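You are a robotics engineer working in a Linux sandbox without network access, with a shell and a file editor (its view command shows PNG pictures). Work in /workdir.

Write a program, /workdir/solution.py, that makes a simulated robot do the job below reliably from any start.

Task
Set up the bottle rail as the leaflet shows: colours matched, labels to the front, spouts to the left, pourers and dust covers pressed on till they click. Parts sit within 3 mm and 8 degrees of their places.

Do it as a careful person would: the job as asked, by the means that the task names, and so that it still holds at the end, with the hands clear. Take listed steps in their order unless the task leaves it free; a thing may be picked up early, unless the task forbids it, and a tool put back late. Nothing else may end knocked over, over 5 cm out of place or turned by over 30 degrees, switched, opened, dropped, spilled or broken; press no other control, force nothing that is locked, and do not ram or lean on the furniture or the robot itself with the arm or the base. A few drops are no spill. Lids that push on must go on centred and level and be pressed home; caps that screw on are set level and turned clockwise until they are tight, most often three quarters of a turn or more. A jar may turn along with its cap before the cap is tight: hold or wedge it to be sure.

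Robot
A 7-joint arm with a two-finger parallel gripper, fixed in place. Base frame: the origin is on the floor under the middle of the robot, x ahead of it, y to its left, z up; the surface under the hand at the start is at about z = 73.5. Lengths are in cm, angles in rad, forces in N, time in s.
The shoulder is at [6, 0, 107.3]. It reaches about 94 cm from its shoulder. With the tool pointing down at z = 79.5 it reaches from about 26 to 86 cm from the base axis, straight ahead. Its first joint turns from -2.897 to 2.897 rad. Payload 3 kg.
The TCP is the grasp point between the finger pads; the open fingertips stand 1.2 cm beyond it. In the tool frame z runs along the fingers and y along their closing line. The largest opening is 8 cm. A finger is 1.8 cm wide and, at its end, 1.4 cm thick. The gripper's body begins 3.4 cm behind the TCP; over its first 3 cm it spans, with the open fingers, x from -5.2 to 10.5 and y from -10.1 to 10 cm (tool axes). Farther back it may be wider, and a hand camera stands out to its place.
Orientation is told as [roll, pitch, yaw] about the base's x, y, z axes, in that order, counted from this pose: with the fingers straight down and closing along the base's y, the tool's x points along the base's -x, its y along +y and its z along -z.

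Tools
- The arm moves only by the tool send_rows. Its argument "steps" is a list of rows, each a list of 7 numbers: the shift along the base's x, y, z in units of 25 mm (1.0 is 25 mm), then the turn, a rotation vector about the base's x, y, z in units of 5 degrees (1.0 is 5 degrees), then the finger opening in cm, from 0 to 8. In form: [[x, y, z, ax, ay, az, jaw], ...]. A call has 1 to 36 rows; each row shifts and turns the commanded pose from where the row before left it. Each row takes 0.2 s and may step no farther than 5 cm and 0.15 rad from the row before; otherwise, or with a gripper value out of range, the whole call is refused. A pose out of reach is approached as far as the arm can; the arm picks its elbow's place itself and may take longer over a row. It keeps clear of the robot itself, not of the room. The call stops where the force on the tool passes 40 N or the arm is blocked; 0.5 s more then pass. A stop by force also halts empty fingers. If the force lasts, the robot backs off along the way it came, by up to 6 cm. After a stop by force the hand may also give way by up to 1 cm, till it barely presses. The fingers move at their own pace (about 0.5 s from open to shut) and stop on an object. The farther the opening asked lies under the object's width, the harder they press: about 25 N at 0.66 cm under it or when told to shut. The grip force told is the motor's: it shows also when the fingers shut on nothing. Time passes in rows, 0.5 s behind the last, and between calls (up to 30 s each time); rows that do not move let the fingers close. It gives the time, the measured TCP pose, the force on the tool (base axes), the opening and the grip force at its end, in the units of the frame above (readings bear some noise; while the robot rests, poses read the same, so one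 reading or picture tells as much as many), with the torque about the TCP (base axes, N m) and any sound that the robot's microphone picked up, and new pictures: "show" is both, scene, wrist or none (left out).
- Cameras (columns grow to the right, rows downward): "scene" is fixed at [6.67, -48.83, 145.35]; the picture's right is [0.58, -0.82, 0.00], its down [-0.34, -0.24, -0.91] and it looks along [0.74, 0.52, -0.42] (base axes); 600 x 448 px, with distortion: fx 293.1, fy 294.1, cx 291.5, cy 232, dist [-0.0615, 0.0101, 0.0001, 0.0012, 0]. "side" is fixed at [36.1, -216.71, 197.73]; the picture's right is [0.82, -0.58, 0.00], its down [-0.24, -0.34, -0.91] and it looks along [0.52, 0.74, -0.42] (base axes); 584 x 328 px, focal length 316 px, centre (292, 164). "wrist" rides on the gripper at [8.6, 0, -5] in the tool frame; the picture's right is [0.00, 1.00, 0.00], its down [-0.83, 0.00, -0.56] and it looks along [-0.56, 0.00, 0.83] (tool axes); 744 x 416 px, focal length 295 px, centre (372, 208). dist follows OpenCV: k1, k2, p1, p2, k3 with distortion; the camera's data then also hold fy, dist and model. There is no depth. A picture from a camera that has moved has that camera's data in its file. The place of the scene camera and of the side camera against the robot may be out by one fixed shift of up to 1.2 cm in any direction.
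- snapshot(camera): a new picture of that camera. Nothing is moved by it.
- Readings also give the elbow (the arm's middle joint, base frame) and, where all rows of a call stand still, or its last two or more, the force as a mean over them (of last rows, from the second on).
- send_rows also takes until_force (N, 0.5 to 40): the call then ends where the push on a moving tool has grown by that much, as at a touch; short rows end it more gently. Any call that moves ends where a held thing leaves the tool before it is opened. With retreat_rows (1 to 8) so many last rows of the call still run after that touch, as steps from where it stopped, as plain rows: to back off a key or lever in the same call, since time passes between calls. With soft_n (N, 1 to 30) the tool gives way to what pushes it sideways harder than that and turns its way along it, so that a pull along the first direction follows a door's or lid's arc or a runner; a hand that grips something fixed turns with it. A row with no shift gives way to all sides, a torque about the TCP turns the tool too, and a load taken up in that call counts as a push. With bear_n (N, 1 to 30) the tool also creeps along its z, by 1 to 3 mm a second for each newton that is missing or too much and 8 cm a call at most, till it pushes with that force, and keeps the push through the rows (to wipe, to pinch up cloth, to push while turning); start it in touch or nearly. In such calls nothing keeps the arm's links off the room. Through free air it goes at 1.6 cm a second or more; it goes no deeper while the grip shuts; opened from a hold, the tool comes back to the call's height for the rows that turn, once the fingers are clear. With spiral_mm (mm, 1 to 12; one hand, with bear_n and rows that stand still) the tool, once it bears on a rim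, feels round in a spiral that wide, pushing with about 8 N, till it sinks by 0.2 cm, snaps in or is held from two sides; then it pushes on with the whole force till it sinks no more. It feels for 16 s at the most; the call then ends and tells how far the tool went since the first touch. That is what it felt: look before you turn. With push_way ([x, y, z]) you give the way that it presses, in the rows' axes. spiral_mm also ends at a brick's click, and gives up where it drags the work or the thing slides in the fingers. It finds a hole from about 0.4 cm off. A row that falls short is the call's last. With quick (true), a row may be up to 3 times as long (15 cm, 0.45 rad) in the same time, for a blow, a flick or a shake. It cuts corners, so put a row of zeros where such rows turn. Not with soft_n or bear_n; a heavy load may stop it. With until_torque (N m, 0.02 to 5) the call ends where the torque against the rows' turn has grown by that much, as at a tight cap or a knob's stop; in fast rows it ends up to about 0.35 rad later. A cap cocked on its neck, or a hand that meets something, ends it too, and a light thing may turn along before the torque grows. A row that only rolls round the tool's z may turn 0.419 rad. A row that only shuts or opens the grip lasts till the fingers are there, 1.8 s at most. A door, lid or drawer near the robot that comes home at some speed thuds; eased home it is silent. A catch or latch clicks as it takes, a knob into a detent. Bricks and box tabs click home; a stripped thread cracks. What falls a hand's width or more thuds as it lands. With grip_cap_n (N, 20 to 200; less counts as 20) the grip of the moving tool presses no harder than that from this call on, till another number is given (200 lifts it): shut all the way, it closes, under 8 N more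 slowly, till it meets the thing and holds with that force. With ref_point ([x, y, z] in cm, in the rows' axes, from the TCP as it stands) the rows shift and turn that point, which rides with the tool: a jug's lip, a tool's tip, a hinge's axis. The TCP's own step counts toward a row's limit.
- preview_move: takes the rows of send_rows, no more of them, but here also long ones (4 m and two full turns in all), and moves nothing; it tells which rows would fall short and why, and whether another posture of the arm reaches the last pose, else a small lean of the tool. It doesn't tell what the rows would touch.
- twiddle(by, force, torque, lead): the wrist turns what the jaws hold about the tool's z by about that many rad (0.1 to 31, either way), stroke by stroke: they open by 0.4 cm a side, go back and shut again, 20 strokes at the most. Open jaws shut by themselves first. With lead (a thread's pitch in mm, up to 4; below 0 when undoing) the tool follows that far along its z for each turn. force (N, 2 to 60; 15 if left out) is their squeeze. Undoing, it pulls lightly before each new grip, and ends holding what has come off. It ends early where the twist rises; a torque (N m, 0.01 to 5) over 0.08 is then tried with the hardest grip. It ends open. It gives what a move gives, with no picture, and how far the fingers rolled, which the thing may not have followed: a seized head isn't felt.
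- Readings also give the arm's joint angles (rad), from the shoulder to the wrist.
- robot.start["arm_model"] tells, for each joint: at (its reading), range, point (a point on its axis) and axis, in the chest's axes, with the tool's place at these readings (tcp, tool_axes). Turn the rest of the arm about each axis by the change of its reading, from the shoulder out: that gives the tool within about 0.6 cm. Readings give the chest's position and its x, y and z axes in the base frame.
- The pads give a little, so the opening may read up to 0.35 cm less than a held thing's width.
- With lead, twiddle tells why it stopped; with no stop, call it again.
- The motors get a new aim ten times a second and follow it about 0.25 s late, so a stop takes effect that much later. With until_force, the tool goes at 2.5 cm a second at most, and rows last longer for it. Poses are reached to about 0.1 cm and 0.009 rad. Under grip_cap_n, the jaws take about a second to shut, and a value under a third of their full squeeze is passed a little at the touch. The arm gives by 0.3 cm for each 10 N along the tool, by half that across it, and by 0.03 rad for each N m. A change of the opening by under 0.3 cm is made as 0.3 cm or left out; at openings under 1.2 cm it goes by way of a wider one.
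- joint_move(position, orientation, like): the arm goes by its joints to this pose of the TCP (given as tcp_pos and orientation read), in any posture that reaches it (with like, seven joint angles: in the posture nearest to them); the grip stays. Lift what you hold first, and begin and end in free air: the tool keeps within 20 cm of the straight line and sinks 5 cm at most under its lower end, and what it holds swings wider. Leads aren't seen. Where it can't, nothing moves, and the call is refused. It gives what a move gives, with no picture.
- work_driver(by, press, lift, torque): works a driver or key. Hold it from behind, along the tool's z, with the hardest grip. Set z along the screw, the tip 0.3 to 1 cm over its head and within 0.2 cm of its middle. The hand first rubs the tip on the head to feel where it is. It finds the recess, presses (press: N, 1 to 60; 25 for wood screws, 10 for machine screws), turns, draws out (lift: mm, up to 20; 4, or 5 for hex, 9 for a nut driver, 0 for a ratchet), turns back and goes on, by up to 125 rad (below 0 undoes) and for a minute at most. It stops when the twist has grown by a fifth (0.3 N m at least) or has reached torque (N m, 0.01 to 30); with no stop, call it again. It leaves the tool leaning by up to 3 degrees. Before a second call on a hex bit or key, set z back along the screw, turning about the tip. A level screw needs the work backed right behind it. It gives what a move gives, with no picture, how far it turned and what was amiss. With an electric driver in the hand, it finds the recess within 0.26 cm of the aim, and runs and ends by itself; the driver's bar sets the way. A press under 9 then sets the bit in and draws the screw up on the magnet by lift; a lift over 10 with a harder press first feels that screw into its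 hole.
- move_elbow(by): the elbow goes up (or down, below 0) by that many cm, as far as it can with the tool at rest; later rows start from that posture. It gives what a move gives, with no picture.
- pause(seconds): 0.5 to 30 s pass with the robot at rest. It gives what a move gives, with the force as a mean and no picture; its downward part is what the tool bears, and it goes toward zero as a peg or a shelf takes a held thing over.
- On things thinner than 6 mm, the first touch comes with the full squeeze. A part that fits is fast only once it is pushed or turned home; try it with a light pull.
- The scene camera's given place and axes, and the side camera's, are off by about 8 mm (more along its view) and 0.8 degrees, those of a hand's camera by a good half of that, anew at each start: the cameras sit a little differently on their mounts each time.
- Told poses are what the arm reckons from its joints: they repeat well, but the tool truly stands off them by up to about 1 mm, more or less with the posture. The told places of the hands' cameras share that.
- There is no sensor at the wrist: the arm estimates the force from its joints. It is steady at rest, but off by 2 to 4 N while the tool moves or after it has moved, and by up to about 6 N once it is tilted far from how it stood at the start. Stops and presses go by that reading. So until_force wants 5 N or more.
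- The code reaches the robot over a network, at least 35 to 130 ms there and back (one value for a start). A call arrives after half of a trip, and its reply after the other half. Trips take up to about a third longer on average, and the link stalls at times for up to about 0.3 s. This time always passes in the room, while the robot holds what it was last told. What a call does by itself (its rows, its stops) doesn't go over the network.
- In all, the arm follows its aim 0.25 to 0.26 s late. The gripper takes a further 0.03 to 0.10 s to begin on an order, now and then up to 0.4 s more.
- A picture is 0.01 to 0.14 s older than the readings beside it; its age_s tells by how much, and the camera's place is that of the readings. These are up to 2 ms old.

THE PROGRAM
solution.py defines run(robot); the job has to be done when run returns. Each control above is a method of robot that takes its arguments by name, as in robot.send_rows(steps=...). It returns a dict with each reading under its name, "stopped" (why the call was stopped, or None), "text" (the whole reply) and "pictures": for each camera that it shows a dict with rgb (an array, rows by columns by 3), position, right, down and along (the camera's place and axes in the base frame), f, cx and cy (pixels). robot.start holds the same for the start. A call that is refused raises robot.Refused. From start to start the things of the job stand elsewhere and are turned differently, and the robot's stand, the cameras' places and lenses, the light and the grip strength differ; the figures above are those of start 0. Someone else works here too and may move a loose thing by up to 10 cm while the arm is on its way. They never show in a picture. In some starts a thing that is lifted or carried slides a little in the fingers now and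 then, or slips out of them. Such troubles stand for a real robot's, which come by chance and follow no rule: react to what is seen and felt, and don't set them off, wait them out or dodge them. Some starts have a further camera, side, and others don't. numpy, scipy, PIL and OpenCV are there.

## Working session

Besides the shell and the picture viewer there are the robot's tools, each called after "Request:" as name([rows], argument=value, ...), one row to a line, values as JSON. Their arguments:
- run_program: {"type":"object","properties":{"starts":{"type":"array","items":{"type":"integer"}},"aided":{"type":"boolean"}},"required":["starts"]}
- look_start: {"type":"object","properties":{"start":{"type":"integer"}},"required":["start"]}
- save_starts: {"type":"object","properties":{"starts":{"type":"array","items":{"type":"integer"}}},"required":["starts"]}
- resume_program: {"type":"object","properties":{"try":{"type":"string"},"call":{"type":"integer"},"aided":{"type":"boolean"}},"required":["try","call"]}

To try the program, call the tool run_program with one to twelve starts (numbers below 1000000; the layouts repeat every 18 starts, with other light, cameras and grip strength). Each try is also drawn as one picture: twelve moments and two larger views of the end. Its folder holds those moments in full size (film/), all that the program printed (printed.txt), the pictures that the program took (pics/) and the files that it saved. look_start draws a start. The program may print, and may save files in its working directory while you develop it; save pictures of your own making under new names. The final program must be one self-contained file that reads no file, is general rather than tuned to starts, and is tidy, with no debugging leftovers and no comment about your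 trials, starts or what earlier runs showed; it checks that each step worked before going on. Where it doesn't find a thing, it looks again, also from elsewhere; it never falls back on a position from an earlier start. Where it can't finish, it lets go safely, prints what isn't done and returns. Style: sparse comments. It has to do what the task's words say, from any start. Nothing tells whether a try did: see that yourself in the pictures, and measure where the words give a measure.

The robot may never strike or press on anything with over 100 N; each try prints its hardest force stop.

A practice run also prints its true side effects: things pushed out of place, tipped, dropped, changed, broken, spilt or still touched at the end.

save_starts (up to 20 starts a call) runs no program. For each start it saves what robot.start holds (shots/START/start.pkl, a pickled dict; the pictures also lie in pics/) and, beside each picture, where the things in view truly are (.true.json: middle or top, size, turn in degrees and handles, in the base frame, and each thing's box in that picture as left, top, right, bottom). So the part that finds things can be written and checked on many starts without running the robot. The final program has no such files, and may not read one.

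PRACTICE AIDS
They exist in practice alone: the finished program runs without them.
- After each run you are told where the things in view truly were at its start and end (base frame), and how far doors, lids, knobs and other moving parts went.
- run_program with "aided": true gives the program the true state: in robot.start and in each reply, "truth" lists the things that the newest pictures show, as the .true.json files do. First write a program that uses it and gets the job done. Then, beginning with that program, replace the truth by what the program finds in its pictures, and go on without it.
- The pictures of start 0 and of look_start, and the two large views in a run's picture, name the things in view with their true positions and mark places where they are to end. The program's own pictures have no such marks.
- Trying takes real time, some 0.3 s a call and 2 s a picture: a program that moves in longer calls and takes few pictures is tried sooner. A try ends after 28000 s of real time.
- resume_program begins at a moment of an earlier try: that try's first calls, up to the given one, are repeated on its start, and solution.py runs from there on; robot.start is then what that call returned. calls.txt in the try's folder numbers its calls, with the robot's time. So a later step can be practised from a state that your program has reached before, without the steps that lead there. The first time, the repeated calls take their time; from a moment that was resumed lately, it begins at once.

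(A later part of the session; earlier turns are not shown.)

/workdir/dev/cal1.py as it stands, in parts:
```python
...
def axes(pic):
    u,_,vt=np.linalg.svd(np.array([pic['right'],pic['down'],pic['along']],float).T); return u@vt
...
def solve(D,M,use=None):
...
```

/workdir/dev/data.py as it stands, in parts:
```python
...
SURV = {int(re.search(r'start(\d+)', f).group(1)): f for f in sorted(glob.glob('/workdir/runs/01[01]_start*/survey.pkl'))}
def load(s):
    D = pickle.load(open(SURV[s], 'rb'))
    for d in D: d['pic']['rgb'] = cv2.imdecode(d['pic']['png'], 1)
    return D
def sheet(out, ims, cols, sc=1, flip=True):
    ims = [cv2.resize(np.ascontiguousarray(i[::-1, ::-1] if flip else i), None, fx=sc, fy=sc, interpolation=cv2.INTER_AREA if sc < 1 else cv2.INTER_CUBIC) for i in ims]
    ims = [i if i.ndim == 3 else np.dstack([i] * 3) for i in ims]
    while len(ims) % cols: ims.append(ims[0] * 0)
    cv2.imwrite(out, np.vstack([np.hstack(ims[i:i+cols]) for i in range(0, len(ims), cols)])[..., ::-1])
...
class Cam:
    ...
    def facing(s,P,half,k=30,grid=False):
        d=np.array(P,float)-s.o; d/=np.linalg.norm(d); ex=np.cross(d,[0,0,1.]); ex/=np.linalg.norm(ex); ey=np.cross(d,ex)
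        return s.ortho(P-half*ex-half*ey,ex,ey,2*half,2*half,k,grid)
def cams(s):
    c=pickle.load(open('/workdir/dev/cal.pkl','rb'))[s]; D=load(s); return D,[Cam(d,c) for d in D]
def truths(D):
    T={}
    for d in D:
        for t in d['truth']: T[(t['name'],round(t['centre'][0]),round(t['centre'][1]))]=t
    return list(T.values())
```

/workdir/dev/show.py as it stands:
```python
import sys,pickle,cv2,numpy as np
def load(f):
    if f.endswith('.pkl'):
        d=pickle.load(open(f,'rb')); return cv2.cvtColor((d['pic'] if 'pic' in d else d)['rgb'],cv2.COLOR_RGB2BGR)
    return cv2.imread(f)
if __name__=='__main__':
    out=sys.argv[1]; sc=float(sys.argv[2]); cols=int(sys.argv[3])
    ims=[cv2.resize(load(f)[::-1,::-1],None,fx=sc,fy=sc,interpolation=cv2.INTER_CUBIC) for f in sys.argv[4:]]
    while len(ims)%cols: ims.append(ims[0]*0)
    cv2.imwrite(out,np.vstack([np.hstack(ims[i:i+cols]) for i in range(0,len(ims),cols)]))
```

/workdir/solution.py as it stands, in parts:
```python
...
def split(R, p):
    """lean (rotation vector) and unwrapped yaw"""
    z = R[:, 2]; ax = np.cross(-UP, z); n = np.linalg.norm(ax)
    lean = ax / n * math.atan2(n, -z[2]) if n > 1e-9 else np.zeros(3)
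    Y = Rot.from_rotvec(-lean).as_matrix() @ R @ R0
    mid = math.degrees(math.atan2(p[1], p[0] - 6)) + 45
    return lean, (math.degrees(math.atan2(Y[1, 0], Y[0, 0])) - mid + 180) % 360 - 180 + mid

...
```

View /workdir/v/a.png

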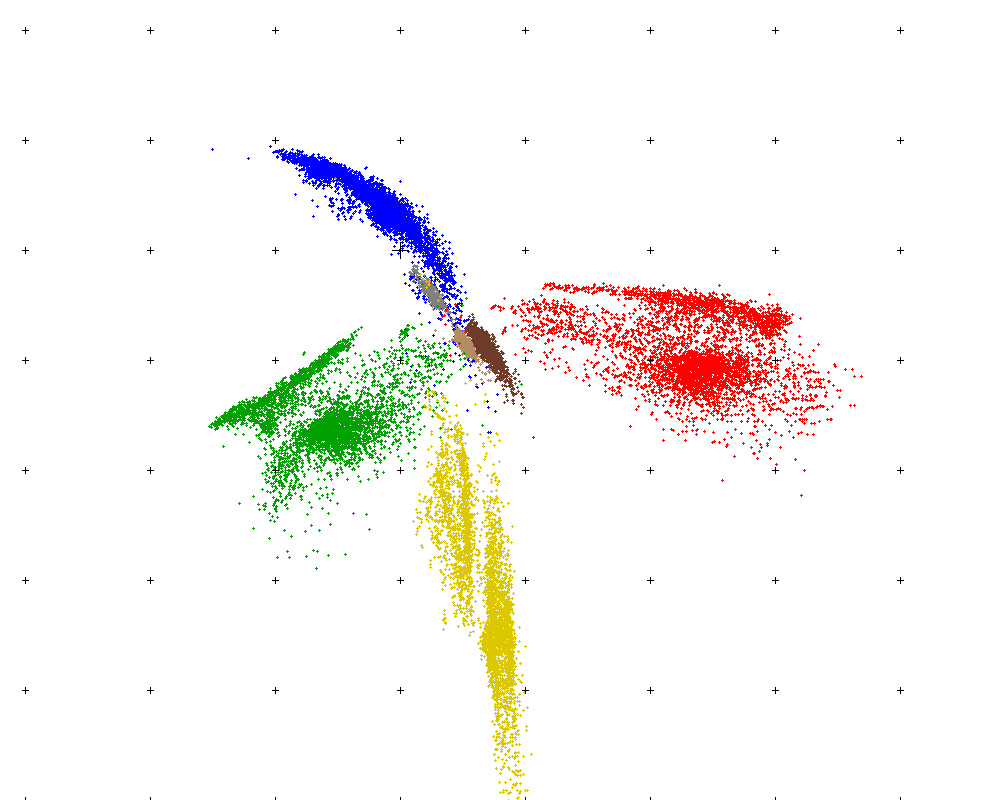

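```bash
mkdir -p /workdir/src; cd /workdir; cat > src/a_geom.py <<'E'
"""Sets up the bottle rail: bottles, neck rings, pourers, dust covers. Lengths in cm, angles in degrees."""
import itertools
import math

import cv2
import numpy as np
from scipy.optimize import least_squares
from scipy.spatial.transform import Rotation as Rot

X, Y, Z = np.eye(3)
DOWN = np.diag([-1.0, 1.0, -1.0])
SHOULDER = np.array([6.0, 0.0, 107.3])
COLOURS = ('green', 'red', 'blue', 'yellow')


# ---------------------------------------------------------------- geometry

def spin(axis, angle):
    return Rot.from_rotvec(np.multiply(axis, angle), degrees=True).as_matrix()


def tool(yaw=0.0, pitch=0.0, roll=0.0):
    """Hand orientation. At yaw 0 the camera looks along +x; pitch swings the fingers that way."""
    return spin(Z, yaw) @ spin(Y, -pitch) @ spin(X, roll) @ DOWN


def pose(p, R=None):
    T = np.eye(4)
    T[:3, 3] = p
    if R is not None:
        T[:3, :3] = R
    return T


def place(T, points):
    return np.asarray(points, float) @ T[:3, :3].T + T[:3, 3]


def wrap(angle, middle=0.0):
    return (angle - middle + 180) % 360 - 180 + middle


def heading(v):
    return math.degrees(math.atan2(v[1], v[0]))


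def norm(v):
    return np.linalg.norm(v, axis=-1)


def ramp(x, low, high):
    return np.clip((x - low) / (high - low), 0, 1)


def corners(xs, ys, zs):
    return np.array(list(itertools.product(xs, ys, zs)), float)


def lying(direction):
    """Orientation whose z axis lies level and points in that direction."""
    return spin(Z, direction) @ spin(Y, 90)


E
cat > src/b_view.py <<'E'
# ---------------------------------------------------------------- pictures

BOARD_TINT = np.array([0.11, 0.0, -0.21], np.float32)
# hue round the board's own colour, its spread, and the saturation at which the tone begins and is full
TONES = {'red': (0, 40, 0.2, 0.6), 'blue': (118, 35, 0.36, 0.6), 'green': (200, 42, 0.15, 0.45),
         'yellow': (270, 26, 0.22, 0.6), 'grey': (120, 40, 0.07, 0.2)}


class View:
    """A wrist picture with its camera."""

    def __init__(self, picture, hand, opening):
        self.rgb = picture['rgb']
        self.hand, self.opening = hand, opening
        self.f = picture['f']
        self.centre = np.array([picture['cx'], picture['cy']]) - 0.5
        self.size = np.array(self.rgb.shape[1::-1])
        u, _, vt = np.linalg.svd(np.array([picture['right'], picture['down'], picture['along']], float).T)
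        self.told = pose(picture['position'], u @ vt)
        self.adjust(np.zeros(6), np.exp(BOARD_TINT - [0.19, 0.0, -0.33]))

    def adjust(self, mount, gains):
        T = self.told @ pose(mount[3:], Rot.from_rotvec(mount[:3]).as_matrix())
        self.o, self.A, self.gains, self.maps = T[:3, 3], T[:3, :3], gains, {}
        return self

    def px(self, points):
        q = (np.asarray(points, float) - self.o) @ self.A
        return q[..., :2] / np.maximum(q[..., 2:], 0.1) * self.f + self.centre

    def rays(self, uv):
        uv = (np.asarray(uv, float) - self.centre) / self.f
        d = uv @ self.A[:, :2].T + self.A[:, 2]
        return d / norm(d)[..., None]

    def on_plane(self, uv, z):
        d = self.rays(uv)
        return self.o + d * (z - self.o[2]) / np.minimum(d[..., 2:], -1e-3)

    def sample(self, name, uv):
        uv = np.asarray(uv, np.float32)
        grid = uv if uv.ndim == 3 else uv.reshape(-1, 1, 2)
        out = cv2.remap(self.map(name), grid, None, cv2.INTER_LINEAR)
        return out.reshape(uv.shape[:-1] + out.shape[2:])

    def sees(self, points):
        return self.sample('open', self.px(points).clip(-9, 9999)) > 0.99

    def map(self, name):
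        if name not in self.maps:
            self.maps[name] = self.make(name).astype(np.float32)
        return self.maps[name]

    def make(self, name):
        if name == 'image':
            return cv2.GaussianBlur(self.rgb.astype(np.float32), (0, 0), 0.6)
        if name == 'log':
            return np.log(self.map('image') * self.gains + 5)
        if name == 'open':
            mask = np.zeros(self.rgb.shape[:2], np.uint8)
            mask[2:-2, 2:-2] = 1
            w = self.opening / 2
            tip = corners((-1.0, 1.05), (w - 0.1, w + 1.65), (-0.7, 1.3))
            shank = np.r_[corners((-1.1, 1.1), (w + 0.7, w + 1.7), (-0.5,)),
                          corners((-1.4, 1.4), (w + 1.3, w + 3.8), (-3.6,))]
            for part, side in itertools.product((tip, shank), (1, -1)):
                uv = self.px(place(self.hand, part * [1, side, 1]))
                cv2.fillConvexPoly(mask, cv2.convexHull(uv.round().astype(np.int32)), 0)
            return mask
        L = self.map('log')
        if name == 'dark':
            light = L.max(2)
            around = cv2.morphologyEx(light, cv2.MORPH_CLOSE, np.ones((25, 25), np.uint8))
            return ramp(around - light, 0.2, 0.8)
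        u, v = L[..., 0] - L[..., 1] - BOARD_TINT[0], L[..., 2] - L[..., 1] - BOARD_TINT[2]
        hue, spread, low, high = TONES[name]
        off = abs(wrap(np.degrees(np.arctan2(v, u)) - hue))
        return ramp(np.hypot(u, v), low, high) * ramp(off, spread + 6, spread - 6)


def calibrate(views):
    """Turn and shift of the camera on its mount, from features that the views share."""
    sift = cv2.SIFT_create(contrastThreshold=0.015, enable_precise_upscale=True)
    features = []
    for view in views:
        keys, codes = sift.detectAndCompute(cv2.cvtColor(view.rgb, cv2.COLOR_RGB2GRAY),
                                            view.map('open').astype(np.uint8))
        if len(keys) > 20:
            features.append((view, view.rays([k.pt for k in keys]) @ view.A,
                             np.sqrt(codes / codes.sum(1, keepdims=True))))
    told = np.array([view.told for view, _, _ in features])
    pairs = []
    for (i, (_, a, code_a)), (j, (_, b, code_b)) in itertools.combinations(enumerate(features), 2):
        if norm(told[i, :3, 3] - told[j, :3, 3]) > 4:
            pairs += [(i, j, *a[m.queryIdx], *b[m.trainIdx]) for m, n in cv2.BFMatcher().knnMatch(code_a, code_b, k=2)
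                      if m.distance < 0.75 * n.distance]

    def meet(mount, pairs):
        T = told @ pose(mount[3:], Rot.from_rotvec(mount[:3]).as_matrix())
        Ta, Tb = T[pairs[:, 0].astype(int)], T[pairs[:, 1].astype(int)]
        a = np.einsum('nij,nj->ni', Ta[:, :3, :3], pairs[:, 2:5])
        b = np.einsum('nij,nj->ni', Tb[:, :3, :3], pairs[:, 5:8])
        base = Tb[:, :3, 3] - Ta[:, :3, 3]
        n, ta, tb = np.cross(a, b), np.cross(base, a), np.cross(base, b)
        miss = views[0].f * (base * n).sum(1) / np.hypot(norm(ta), norm(tb))
        return miss, np.minimum((ta * n).sum(1), (tb * n).sum(1)) / ((n * n).sum(1) + 1e-12)

    mount, pairs = np.zeros(6), np.array(pairs).reshape(-1, 8)
    miss, depth = meet(mount, pairs)
    pairs = pairs[(abs(miss) < 25) & (depth > 12) & (depth < 80)]
    key = (pairs[:, 0] * len(views) + pairs[:, 1]).astype(int)
    count = np.bincount(key)[key]
    pairs, weight = pairs[count >= 6], np.minimum(1, np.sqrt(30 / count[count >= 6]))
    if len(pairs) < 100:
        return mount, 0
    for scale in (3, 1, 0.3):
        def residual(mount):
            miss = meet(mount, pairs)[0] / scale
            return weight * np.sign(miss) * np.sqrt(np.log1p(miss ** 2))
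        mount = least_squares(residual, mount, x_scale=[0.01] * 3 + [1] * 3).x
    return mount, int((abs(meet(mount, pairs)[0]) < 1).sum())


E
cat > src/c_fit.py <<'E'
# ---------------------------------------------------------------- shapes and their fit to pictures

PITCH = 7.0
BOTTLE_HEIGHT, POCKET_FLOOR, RAIL_HEIGHT, RING_SEAT = 16.5, 0.5, 4.6, 13.4
LABEL = dict(r=2.72, low=5.2, high=9.8, half=75)
TAG = dict(x=-3.3, low=0.9, high=3.9, half=2.9)


class Shape:
    """Surfaces of revolution, each from (r, z) to (r, z), with the tone it shows (or None)."""

    def __init__(self):
        self.faces, self.box = [], np.zeros((0, 3))

    def turned(self, tone, *profile):
        for (r0, z0), (r1, z1) in zip(profile, profile[1:]):
            self.faces.append((tone, r0, z0, r1, z1, np.zeros(3), None))
            r = max(r0, r1)
            self.box = np.r_[self.box, corners((-r, r), (-r, r), (z0, z1))]
        return self

    def patch(self, tone, r, low, high, half, axis=(0, 0, 0)):
        """Part of a cylinder that faces +x and shows from outside only."""
        self.faces.append((tone, r, low, r, high, np.array(axis, float), math.cos(math.radians(half))))
        a = math.radians(half)
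        self.box = np.r_[self.box, corners((r * math.cos(a), r), (-r * math.sin(a), r * math.sin(a)), (low, high)) + axis]
        return self

    def cast(self, origin, rays):
        """Distance along each ray to the first face, and that face's number (-1 for none)."""
        depth, face = np.full(len(rays), np.inf), np.full(len(rays), -1)
        dx, dy, dz = rays.T
        for i, (_, r0, z0, r1, z1, axis, cos) in enumerate(self.faces):
            ox, oy, oz = origin - axis
            if z0 == z1:
                t = (z0 - oz) / (dz + 1e-12)
                hits = [(t, abs(np.hypot(ox + t * dx, oy + t * dy) - (r0 + r1) / 2) <= abs(r1 - r0) / 2)]
            else:
                slope = (r1 - r0) / (z1 - z0)
                r, dr = r0 + slope * (oz - z0), slope * dz
                a, b = dx * dx + dy * dy - dr * dr + 1e-12, ox * dx + oy * dy - r * dr
                square = b * b - a * (ox * ox + oy * oy - r * r)
                root, hits = np.sqrt(abs(square)), []
                for t in ((-b - root) / a, (-b + root) / a)[:1 if cos else 2]:
                    ok = (square > 0) & (abs(oz + t * dz - (z0 + z1) / 2) <= abs(z1 - z0) / 2)
                    hits.append((t, ok & (ox + t * dx >= r0 * cos) if cos else ok))
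            for t, ok in hits:
                ok = ok & (t > 0) & (t < depth)
                depth[ok], face[ok] = t[ok], i
        return depth, face


def rail_shape(order):
    """Origin under the rail's middle; its tags face +x and count as patches of very wide cylinders."""
    shape, r = Shape(), 400.0
    for i, colour in enumerate(order):
        shape.patch(colour, r, TAG['low'], TAG['high'], math.degrees(TAG['half'] / r),
                    (-TAG['x'] - r, (i - 1.5) * PITCH, 0))
    return shape


def bottle_shape(colour):
    """Origin under the bottle; the label faces +x."""
    return Shape().patch(colour, **LABEL)


def ring_shape(colour):
    return Shape().turned(colour, (1.43, -0.6), (2.1, -0.6), (2.1, 0.6), (1.43, 0.6), (1.43, -0.6))


def pourer_shape(colour, cork=None):
    """Origin in the collar's middle; the spout rises along +z and bends toward +x."""
    return (Shape().turned(cork, (0, -2.05), (1.0, -2.05), (1.0, -0.55))
            .turned(colour, (1.0, -0.55), (1.6, -0.55), (1.6, 0.55), (1.2, 0.55))
            .turned(None, (1.2, 0.55), (1.2, 0.95), (0.9, 1.3), (0.42, 1.4), (0.42, 3.0)))


def cover_shape(wall=None, top='grey', rim='dark'):
    """Origin in the middle of the open end."""
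    return (Shape().turned(rim, (1.35, 0), (1.53, 0), (1.53, 0.5), (1.4, 0.5))
            .turned(wall, (1.4, 0.5), (1.4, 4.85), (1.22, 5.1)).turned(top, (1.22, 5.1), (0, 5.1)))


def outline(shape, T, view):
    """Per tone: points on the edges that the shape should show, their pixels and outward normals."""
    box = view.px(place(T, shape.box))
    low, high = np.maximum(box.min(0) - 4, 0), np.minimum(box.max(0) + 4, view.size - 1)
    if (high - low).min() < 8:
        return
    step = max(1.2, math.sqrt((high - low).prod()) / 50)
    grid = np.stack(np.meshgrid(*(np.arange(a, b, step) for a, b in zip(low, high))), -1)
    origin = (view.o - T[:3, 3]) @ T[:3, :3]
    tones = [face[0] for face in shape.faces] + [None]

    def cast(uv):
        return shape.cast(origin, view.rays(uv) @ T[:3, :3])

    faces = cast(grid.reshape(-1, 2))[1].reshape(grid.shape[:2])
    for tone in sorted(set(tones) - {None}):
        own = np.array([t == tone for t in tones])
        mask = own[faces]
        ends = [(grid[a][mask[a] & ~mask[b]], grid[b][mask[a] & ~mask[b]])
                for s, t in ((np.s_[1:], np.s_[:-1]), (np.s_[:, 1:], np.s_[:, :-1])) for a, b in ((s, t), (t, s))]
        inner, outer = (np.concatenate(e) for e in zip(*ends))
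        if not len(inner):
            continue
        for _ in range(3):
            middle = (inner + outer) / 2
            within = own[cast(middle)[1]][:, None]
            inner, outer = np.where(within, middle, inner), np.where(within, outer, middle)
        uv = (inner + outer) / 2
        depth = cast(np.r_[inner, outer])[0].reshape(2, -1).min(0)
        soft = cv2.GaussianBlur(mask.astype(np.float32), (0, 0), 1.2)
        slope = np.dstack(np.gradient(soft)[::-1])
        normal = -cv2.remap(slope, ((uv - low) / step).astype(np.float32)[:, None], None, cv2.INTER_LINEAR)[:, 0]
        ok = (norm(normal) > 0.03) & (view.sample('open', uv) > 0.99)
        if ok.any():
            yield tone, (view.o + view.rays(uv) * depth[:, None])[ok], uv[ok], normal[ok] / norm(normal[ok])[:, None]


def find_edges(view, tone, uv, normal, reach):
    """How far along each normal the tone ends, in pixels, and how clearly."""
    s = np.arange(-reach - 2, reach + 2.1, 0.5)
    line = uv[:, None] + s[:, None] * normal[:, None]
    total = np.cumsum(view.sample(tone, line), 1)
    drop = (2 * total[:, 4:-4] - total[:, :-8] - total[:, 8:]) / 4
    s = s[4:-4] + 0.25
    best = (drop * (1 - 0.4 * (s / (reach + 1)) ** 2)).argmax(1)
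    shift, clear = s[best], drop[np.arange(len(uv)), best]
    if reach <= 3:
        s = np.arange(-2.5, 2.6, 0.5)
        colours = view.sample('image', uv[:, None] + (shift[:, None] + s)[..., None] * normal[:, None])
        span = colours[:, :1] - colours[:, -1:]
        steps = np.maximum(-(np.diff(colours, axis=1) * span).sum(2), 0) ** 2 + 1e-6
        shift = shift + (steps * (s[1:] - 0.25)).sum(1) / steps.sum(1)
    return shift, clear


def fit(shape, T, views, freedom, reaches=(6, 4, 3, 2), axes=np.eye(3)):
    """Moves the shape onto its edges in the views. freedom: spread of shift and turn along the axes.
    Gives the pose and, for each view, how many edge points were expected and how many were met."""
    spread = np.r_[freedom[:3], np.radians(freedom[3:])]
    moved, counts = np.zeros(6), np.zeros((len(views), 2))
    for reach in reaches:
        rows = []
        for i, view in enumerate(views):
            for tone, points, uv, normal in outline(shape, T, view):
                shift, clear = find_edges(view, tone, uv, normal, reach)
                q = (points - view.o) @ view.A
                g = np.c_[normal, -(normal * q[:, :2]).sum(1) / q[:, 2]] * view.f / q[:, 2:] @ view.A.T
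                rows.append(np.c_[g @ axes, np.cross(points - T[:3, 3], g) @ axes, shift, clear, np.full(len(g), i)])
        if not rows:
            return T, counts * 0
        rows = np.concatenate(rows)
        J, shift, trust = rows[:, :6] * spread, rows[:, 6], ramp(rows[:, 7], 0.1, 0.5)
        x = np.zeros(6)
        for scale in np.geomspace(reach, reach / 4, 5):
            w = 0.1 * trust / (1 + ((shift - J @ x) / scale) ** 2) ** 2
            x = np.linalg.solve(J.T * w @ J + np.eye(6), J.T * w @ shift - moved)
        moved += x
        T = pose(T[:3, 3] + axes @ (x * spread)[:3], Rot.from_rotvec(axes @ (x * spread)[3:]).as_matrix() @ T[:3, :3])
        met = (abs(shift - J @ x) < max(1.2, reach / 4)) & (trust > 0.4)
        which = rows[:, 8].astype(int)
        counts = np.c_[np.bincount(which, minlength=len(views)), np.bincount(which, met, len(views))]
    return T, counts


def merit(counts):
    return counts[:, 1].sum() / (counts[:, 0].sum() + 25)


E
cat > dev/build.sh <<'E'
#!/bin/bash
# build.sh [hook]: joins the sources into solution.py
cd /workdir; cat src/[a-z]_*.py > dev/sol.py; cp dev/sol.py solution.py; [ -n "$1" ] && cat "$1" >> solution.py; true
E
chmod +x dev/build.sh; cat src/[a-z]_*.py > dev/sol.py
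cat >> dev/data.py <<'E'
def views(s, cal=None):
    import sol
    D = load(s); c = pickle.load(open('/workdir/dev/cal.pkl', 'rb'))[s]
    V = [sol.View(d['pic'], sol.pose(d['p'], d['R']), d['opening']) for d in D]
    sh = D[1]['sh']; P = np.array([[x, y, 74.4] for x in (47, 49, 55, 57, 65) for y in np.arange(12, 30, 1.5)]) + sh
    for v in V: v.adjust(c, v.gains)
    b = np.median(np.log(np.vstack([v.sample('image', v.px(P[v.sees(P)])) for v in V[:4] if v.sees(P).any()]) + 1), 0)
    for v in V: v.adjust(c, np.exp(sol.BOARD_TINT - b + b[1]).astype(np.float32))
    return D, V
def overlay(view, items, centre=None, half=50, sc=3):
    """items: (shape, T)"""
    import sol
    uv = view.px(centre if centre is not None else items[0][1][:3, 3]).clip(-500, 1500); x0, y0 = int(uv[0] - half), int(uv[1] - half)
    M = np.array([[sc, 0, -(x0 - 0.5) * sc - 0.5], [0, sc, -(y0 - 0.5) * sc - 0.5]], float)
    im = cv2.warpAffine(view.rgb, M, (2 * half * sc, 2 * half * sc), flags=cv2.INTER_CUBIC)
    for shape, T in items:
        for tone, P, uv, n in sol.outline(shape, T, view):
            sh, cl = sol.find_edges(view, tone, uv, n, 2)
            for q, a, b in list(zip(uv, sh, cl))[::2]:
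                q = M @ [*q, 1]; cv2.circle(im, (int(q[0] * 16), int(q[1] * 16)), 12, (255, 0, 255) if abs(a) < 1.2 and b > 0.26 else (0, 255, 255), -1, cv2.LINE_AA, 4)
    return im
E
cat > dev/t1.py <<'E'
import sys,time; sys.path.insert(0,'/workdir/dev')
from data import *; from sol import *
np.set_printoptions(precision=2,suppress=True,linewidth=160)
ims=[]
for s in sorted(SURV):
    D,V=views(s); T=truths(D); sh=D[1]['sh']; t0=time.time(); out=[]
    R,c=fit(rail_shape(COLOURS),pose([71.8,19,74.4]+sh,spin(Z,180)),[V[i] for i in (0,1,3,4,18,19)],(1,1,1,0,0,3))
    line=f'{s} rail {R[:3,3]-sh-[71.8,19,74.4]} {wrap(heading(R[:,0])-180):.2f} {merit(c):.2f}'
    e=[];b=[];p=[]
    for t in T:
        n=t['name'].split(); P=np.array(t['centre'])
        if 'ring' in n:
            F,c=fit(ring_shape(n[0]),pose(P),[V[i] for i in (3,5,6,8)],(1,1,1,0,0,0)); e.append([*(F[:3,3]-P),merit(c)])
            if s in (1,2) and n[0] in('yellow','blue'): ims.append(overlay(V[6],[(ring_shape(n[0]),F)]))
        if 'pourer' in n and t['tilt']<10:
            P[2]=76.65; F,c=fit(pourer_shape(n[0]),pose(P),[V[i] for i in (3,6,7,8)],(1,1,1,0,0,0)); p.append([*(F[:3,3]-P),merit(c)])
            if s in (1,2) and n[0] in('yellow','green'): ims.append(overlay(V[6],[(pourer_shape(n[0]),F)]))
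        if n[0]=='house':
            k=dict(gin='green',rum='red',vodka='blue',tequila='yellow')[n[1]]; P[2]=74.4
            F,c=fit(bottle_shape(k),pose(P,spin(Z,t['yaw']-90)),[V[i] for i in (12,13,14,16,17)],(1,1,1,0,0,20)); b.append([*(F[:3,3]-P),wrap(heading(F[:,0])-t['yaw']+90),merit(c)])
            if s in (1,2): ims.append(overlay(V[13],[(bottle_shape(k),F)],P+7*Z))
    print(line,'ring',np.mean(e,0),np.min(e,0)[3].round(2),'pourer',np.mean(p,0),np.min(p,0)[3].round(2),'bottle',np.mean(b,0),np.std(b,0)[3].round(1),np.min(b,0)[4].round(2),round(time.time()-t0,1))
    if s in (1,2): ims+= [overlay(V[1],[(rail_shape(COLOURS),R)],[68.5,y,77]+sh) for y in (26,12)]
sheet('/workdir/v/a.png',ims,5)
E
python3 dev/t1.py
```

```text
0 rail [-0.03  0.07  0.21] -0.08 0.89 ring [ 0.09  0.1  -0.1   0.91] 0.85 pourer [0.06 0.09 0.01 0.62] 0.48 bottle [0.07 0.06 0.21 0.29 0.53] 0.3 0.49 1.1
1 rail [-0.01 -0.1   0.18] 0.02 0.91 ring [ 0.05 -0.06 -0.11  0.78] 0.5 pourer [ 0.03 -0.03  0.17  0.54] 0.47 bottle [ 0.04 -0.09  0.11  0.72  0.5 ] 1.6 0.46 0.9
2 rail [-0.08 -0.09  0.11] -0.10 0.88 ring [ 0.   -0.05 -0.15  0.88] 0.79 pourer [ 0.01 -0.05  0.03  0.57] 0.39 bottle [-0.11 -0.06  0.19  1.18  0.56] 0.4 0.49 0.9
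3 rail [-0.02  0.01  0.22] 0.02 0.91 ring [ 0.03  0.02 -0.02  0.9 ] 0.84 pourer [0.04 0.03 0.2  0.53] 0.41 bottle [0.   0.03 0.26 0.44 0.49] 0.3 0.35 0.8
4 rail [-0.05  0.01  0.26] -0.01 0.91 ring [ 0.01  0.04 -0.    0.87] 0.74 pourer [0.01 0.01 0.26 0.51] 0.46 bottle [0.   0.03 0.21 0.32 0.53] 1.2 0.39 0.8
5 rail [0.   0.03 0.22] -0.05 0.93 ring [0.04 0.03 0.02 0.81] 0.65 pourer [0.06 0.03 0.25 0.53] 0.34 bottle [0.02 0.03 0.26 0.25 0.51] 0.8 0.46 0.9
6 rail [-0.06  0.13  0.19] -0.01 0.87 ring [ 0.02  0.13 -0.07  0.9 ] 0.85 pourer [0.01 0.14 0.11 0.59] 0.49 bottle [0.08 0.12 0.18 0.56 0.53] 0.7 0.44 0.9
7 rail [-0.09 -0.06  0.26] -0.12 0.92 ring [ 0.04 -0.03 -0.04  0.9 ] 0.87 pourer [ 0.01 -0.02  0.21  0.53] 0.32 bottle [-0.04 -0.06  0.24  0.7   0.51] 0.8 0.45 0.9
8 rail [-0.11  0.12  0.15] 0.03 0.90 ring [-0.05  0.1  -0.15  0.81] 0.61 pourer [-0.06  0.07  0.02  0.53] 0.45 bottle [-0.01  0.16  0.13  0.14  0.51] 0.4 0.46 0.9
9 rail [-0.04 -0.13  0.24] -0.04 0.89 ring [ 0.07 -0.09 -0.14  0.9 ] 0.84 pourer [-0.   -0.1   0.03  0.69] 0.64 bottle [ 0.04 -0.13  0.24  0.76  0.55] 0.1 0.48 0.9
10 rail [-0.15 -0.09  0.2 ] -0.05 0.86 ring [-0.05 -0.08 -0.08  0.85] 0.79 pourer [-0.06 -0.08  0.14  0.48] 0.32 bottle [-0.07 -0.06  0.18  0.63  0.51] 0.4 0.46 0.9
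12 rail [-0.05 -0.01  0.2 ] 0.01 0.88 ring [ 0.04  0.   -0.1   0.92] 0.88 pourer [0.02 0.   0.17 0.57] 0.48 bottle [0.   0.03 0.19 0.39 0.51] 0.8 0.39 0.9
14 rail [-0.15 -0.05  0.3 ] -0.06 0.92 ring [-0.03 -0.02 -0.05  0.85] 0.7 pourer [-0.06 -0.01  0.09  0.56] 0.41 bottle [-0.05 -0.02  0.26  0.91  0.52] 0.3 0.47 0.8
15 rail [-0.07  0.    0.23] 0.01 0.91 ring [-0.01  0.01 -0.02  0.88] 0.83 pourer [-0.02  0.01  0.18  0.6 ] 0.52 bottle [-0.07 -0.    0.27 -0.53  0.53] 0.6 0.49 0.9
16 rail [-0.23 -0.13  0.13] -0.11 0.87 ring [-0.18 -0.1  -0.08  0.86] 0.8 pourer [-0.14 -0.06  0.14  0.56] 0.44 bottle [-0.21 -0.02  0.19  1.45  0.49] 0.4 0.44 0.8
17 rail [-0.12 -0.07  0.2 ] -0.01 0.91 ring [-0.04 -0.02 -0.06  0.88] 0.71 pourer [-0.06 -0.02  0.17  0.53] 0.45 bottle [-0.11  0.01  0.22  0.6   0.51] 0.8 0.42 0.8
```

View /workdir/v/a.png

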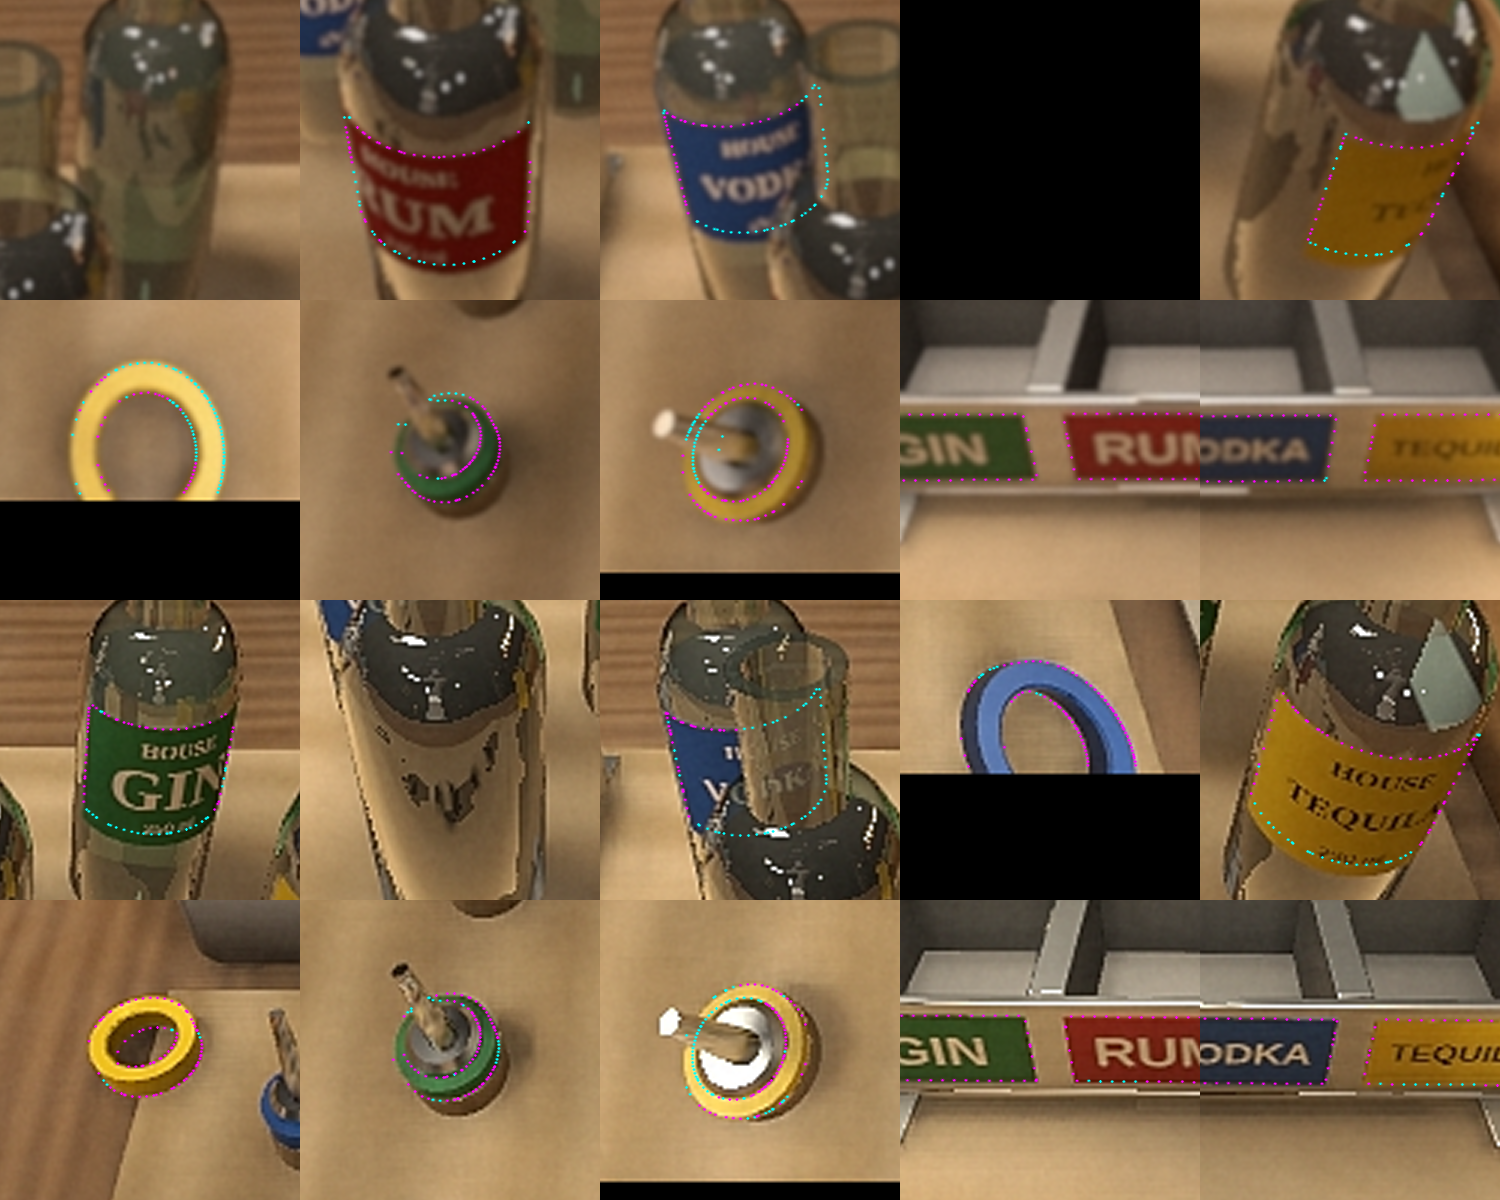

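```bash
cd /workdir; cat > dev/t2.py <<'E'
import sys,time; sys.path.insert(0,'/workdir/dev')
from data import *; from sol import *
import sol
from scipy.optimize import minimize
np.set_printoptions(precision=3,suppress=True,linewidth=160)
K=dict(gin='green',rum='red',vodka='blue',tequila='yellow')
S={s:views(s) for s in (0,3,4,5,9,14,15)}
def tune(name,make,x0,items,free,step):
    x=np.array(x0,float)
    for it in range(4):
        items=[(c,fit(make(x,c),T,V,free,(3,2))[0],V) for c,T,V in items]
        def cost(x):
            r=[]
            for c,T,V in items:
                for v in V:
                    for tone,P,uv,n in outline(make(x,c),T,v):
                        a,b=find_edges(v,tone,uv,n,3); r.append(np.where(b>0.25,a*a/(a*a+1.0),1))
            return np.concatenate(r).mean()
        for k in range(len(x)):
            d=np.eye(len(x))[k]*step[k]/(1+it*0.5); m=[cost(x+j*d) for j in (-1,0,1)]
            cv=m[0]-2*m[1]+m[2]; x+=d*(np.clip((m[0]-m[2])/(2*cv),-2,2) if cv>0 else 1.5*np.sign(m[0]-m[2]))
        print(name,x,round(m[1],3),flush=True)
    return items
def each(test):
    for s,(D,V) in S.items():
        for t in truths(D):
            if test(t): yield t,np.array(t['centre']),V,D[1]['sh']
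w=sys.argv[1]
if 'b' in w:
    tune('label',lambda x,c:Shape().patch(c,*x),[2.72,4.7,10.0,75],[(K[t['name'].split()[1]],pose([*P[:2],74.4],spin(Z,t['yaw']-90)),[V[i] for i in (12,13,16)]) for t,P,V,sh in each(lambda t:'house' in t['name'])][::2],(1,1,0,0,0,20),[.05,.15,.15,2])
def railm(x,c):
    sol.TAG.update(low=x[0],high=x[1],half=x[2]); sol.PITCH=x[3]; return rail_shape(COLOURS)
if 't' in w:
    it=tune('tag',railm,[1.1,4.1,2.9,7.0],[(0,pose([71.8,19,74.4]+D[1]['sh'],spin(Z,180)),[V[i] for i in (1,3,18,19)]) for D,V in S.values()],(1,1,0,0,0,3),[.08,.08,.06,.03])
    print([(T[:2,3]-D[1]['sh'][:2]).round(2) for (c,T,V),(D,_) in zip(it,S.values())])
if 'r' in w:
    tune('ring',lambda x,c:Shape().turned(c,(x[0],x[2]),(x[1],x[2]),(x[1],x[3]),(x[0],x[3]),(x[0],x[2])),[1.43,2.1,-.6,.6],[(t['name'].split()[0],pose(P),[V[i] for i in (3,6,8)]) for t,P,V,sh in each(lambda t:'ring' in t['name'])][::2],(1,1,0,0,0,0),[.05,.05,.08,.08])
if 'p' in w:
    tune('pourer',lambda x,c:Shape().turned(c,(1,x[1]),(x[0],x[1]),(x[0],x[2]),(x[3],x[2])).turned(None,(x[3],x[2]),(x[3],x[4]),(0.9,x[5]),(0.42,x[5]+.1),(0.42,3)),[1.6,-.45,.55,1.15,.8,1.1],[(t['name'].split()[0],pose([*P[:2],76.65]),[V[i] for i in (3,6,7,8,18)]) for t,P,V,sh in each(lambda t:'pourer' in t['name'] and t['tilt']<10)][::2],(1,1,0,0,0,0),[.05,.08,.08,.05,.1,.15])
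E
(python3 dev/t2.py bt > v/o1.txt &  python3 dev/t2.py rp > v/o2.txt; wait); cat v/o1.txt v/o2.txt
python3 - <<'E'
import sys; sys.path.insert(0,'dev')
from data import *
c=np.load('runs/004_start0/cal.npy')
import glob; print([f.split('/')[-1] for f in sorted(glob.glob('runs/008_start0/p*.pkl'))])
D,C=cams(0); ims=[C[i].facing([52.3,57.6,76],4.5,45,True) for i in (3,6,7,8)]
D,C=cams(9); ims+=[C[i].facing([55.8,35.2,76],4.5,45,True) for i in (3,18,7,8)]
sheet('v/a.png',ims,4,1,False)
E
```

```text
label [ 2.702  4.989  9.981 74.635] 0.434
label [ 2.701  4.789 10.01  74.587] 0.384
label [ 2.692  4.843  9.993 74.303] 0.362
label [ 2.691  4.854  9.997 74.187] 0.354
tag [1.077 4.135 2.899 7.008] 0.143
tag [1.079 4.141 2.898 7.009] 0.14
tag [1.085 4.143 2.897 7.008] 0.139
tag [1.089 4.145 2.897 7.008] 0.139
[array([71.77, 19.08]), array([71.78, 19.01]), array([71.79, 19.02]), array([71.81, 19.03]), array([71.77, 18.87]), array([71.7 , 18.95]), array([71.74, 19.  ])]
ring [ 1.53   2.081 -0.62   0.62 ] 0.145
ring [ 1.511  2.075 -0.617  0.611] 0.131
ring [ 1.507  2.075 -0.613  0.605] 0.13
ring [ 1.506  2.077 -0.611  0.605] 0.129
pourer [ 1.576 -0.472  0.568  1.132  0.95   0.953] 0.441
pourer [ 1.569 -0.488  0.566  1.127  1.008  0.903] 0.436
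pourer [ 1.567 -0.408  0.626  1.133  1.062  0.903] 0.444
pourer [ 1.569 -0.459  0.578  1.124  1.122  0.903] 0.432
['p0green.pkl', 'p0red.pkl', 'p0yellow.pkl', 'p1green.pkl', 'p1red.pkl', 'p1yellow.pkl', 'p2green.pkl', 'p2red.pkl', 'p2yellow.pkl', 'p3green.pkl', 'p3red.pkl', 'p3yellow.pkl', 'p4green.pkl', 'p4red.pkl', 'p4yellow.pkl', 'p5green.pkl', 'p5red.pkl', 'p5yellow.pkl', 'p6green.pkl', 'p6red.pkl', 'p6yellow.pkl']
```

View /workdir/v/a.png

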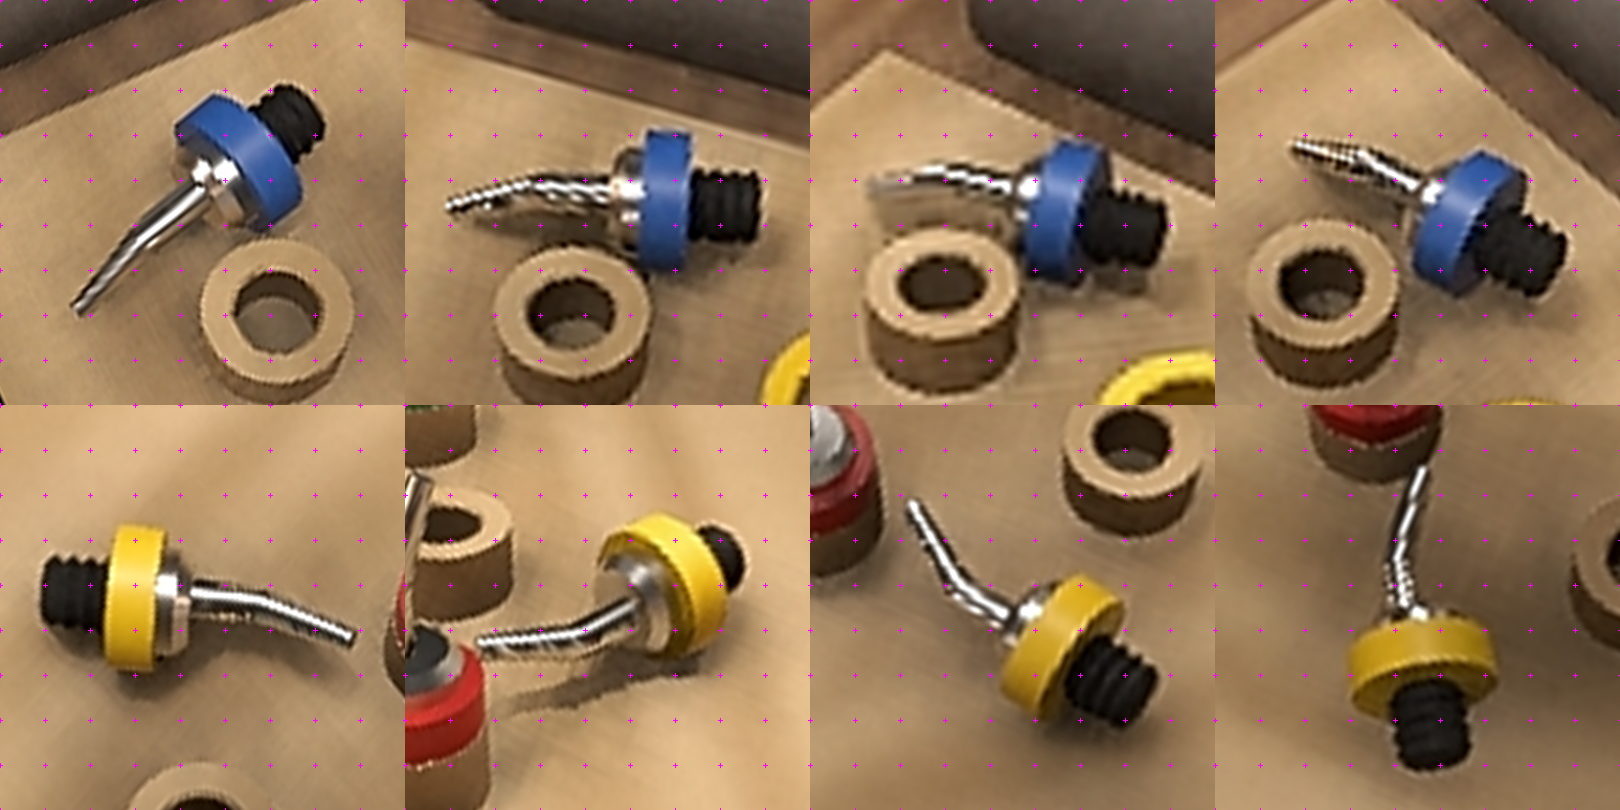

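```bash
cd /workdir; python3 - <<'E'
import re
s=open('src/c_fit.py').read()
s=s.replace("LABEL = dict(r=2.72, low=5.2, high=9.8, half=75)","LABEL = dict(r=2.7, low=4.85, high=10.0, half=74.5)")
s=s.replace("low=0.9, high=3.9, half=2.9","low=1.1, high=4.15, half=2.9")
s=s.replace("(1.43, -0.6), (2.1, -0.6), (2.1, 0.6), (1.43, 0.6), (1.43, -0.6)","(1.5, -0.6), (2.08, -0.6), (2.08, 0.6), (1.5, 0.6), (1.5, -0.6)")
s=s.replace("""(0, -2.05), (1.0, -2.05), (1.0, -0.55))
            .turned(colour, (1.0, -0.55), (1.6, -0.55), (1.6, 0.55), (1.2, 0.55))
            .turned(None, (1.2, 0.55), (1.2, 0.95), (0.9, 1.3), (0.42, 1.4), (0.42, 3.0)))""","""(0, -2.1), (0.85, -2.1), (0.85, -0.52))
            .turned(colour, (0.85, -0.52), (1.57, -0.52), (1.57, 0.52), (1.13, 0.52))
            .turned(None, (1.13, 0.52), (1.13, 0.95), (0.38, 1.25), (0.36, 3.0)))""")
open('src/c_fit.py','w').write(s)
E
dev/build.sh; python3 dev/show.py v/a.png 0.8 3 runs/008_start0/p{1,2,3,4,5,6}green.pkl runs/009_start0/{c2red,c5red,e0}.pkl
```

```text
(no output)
```

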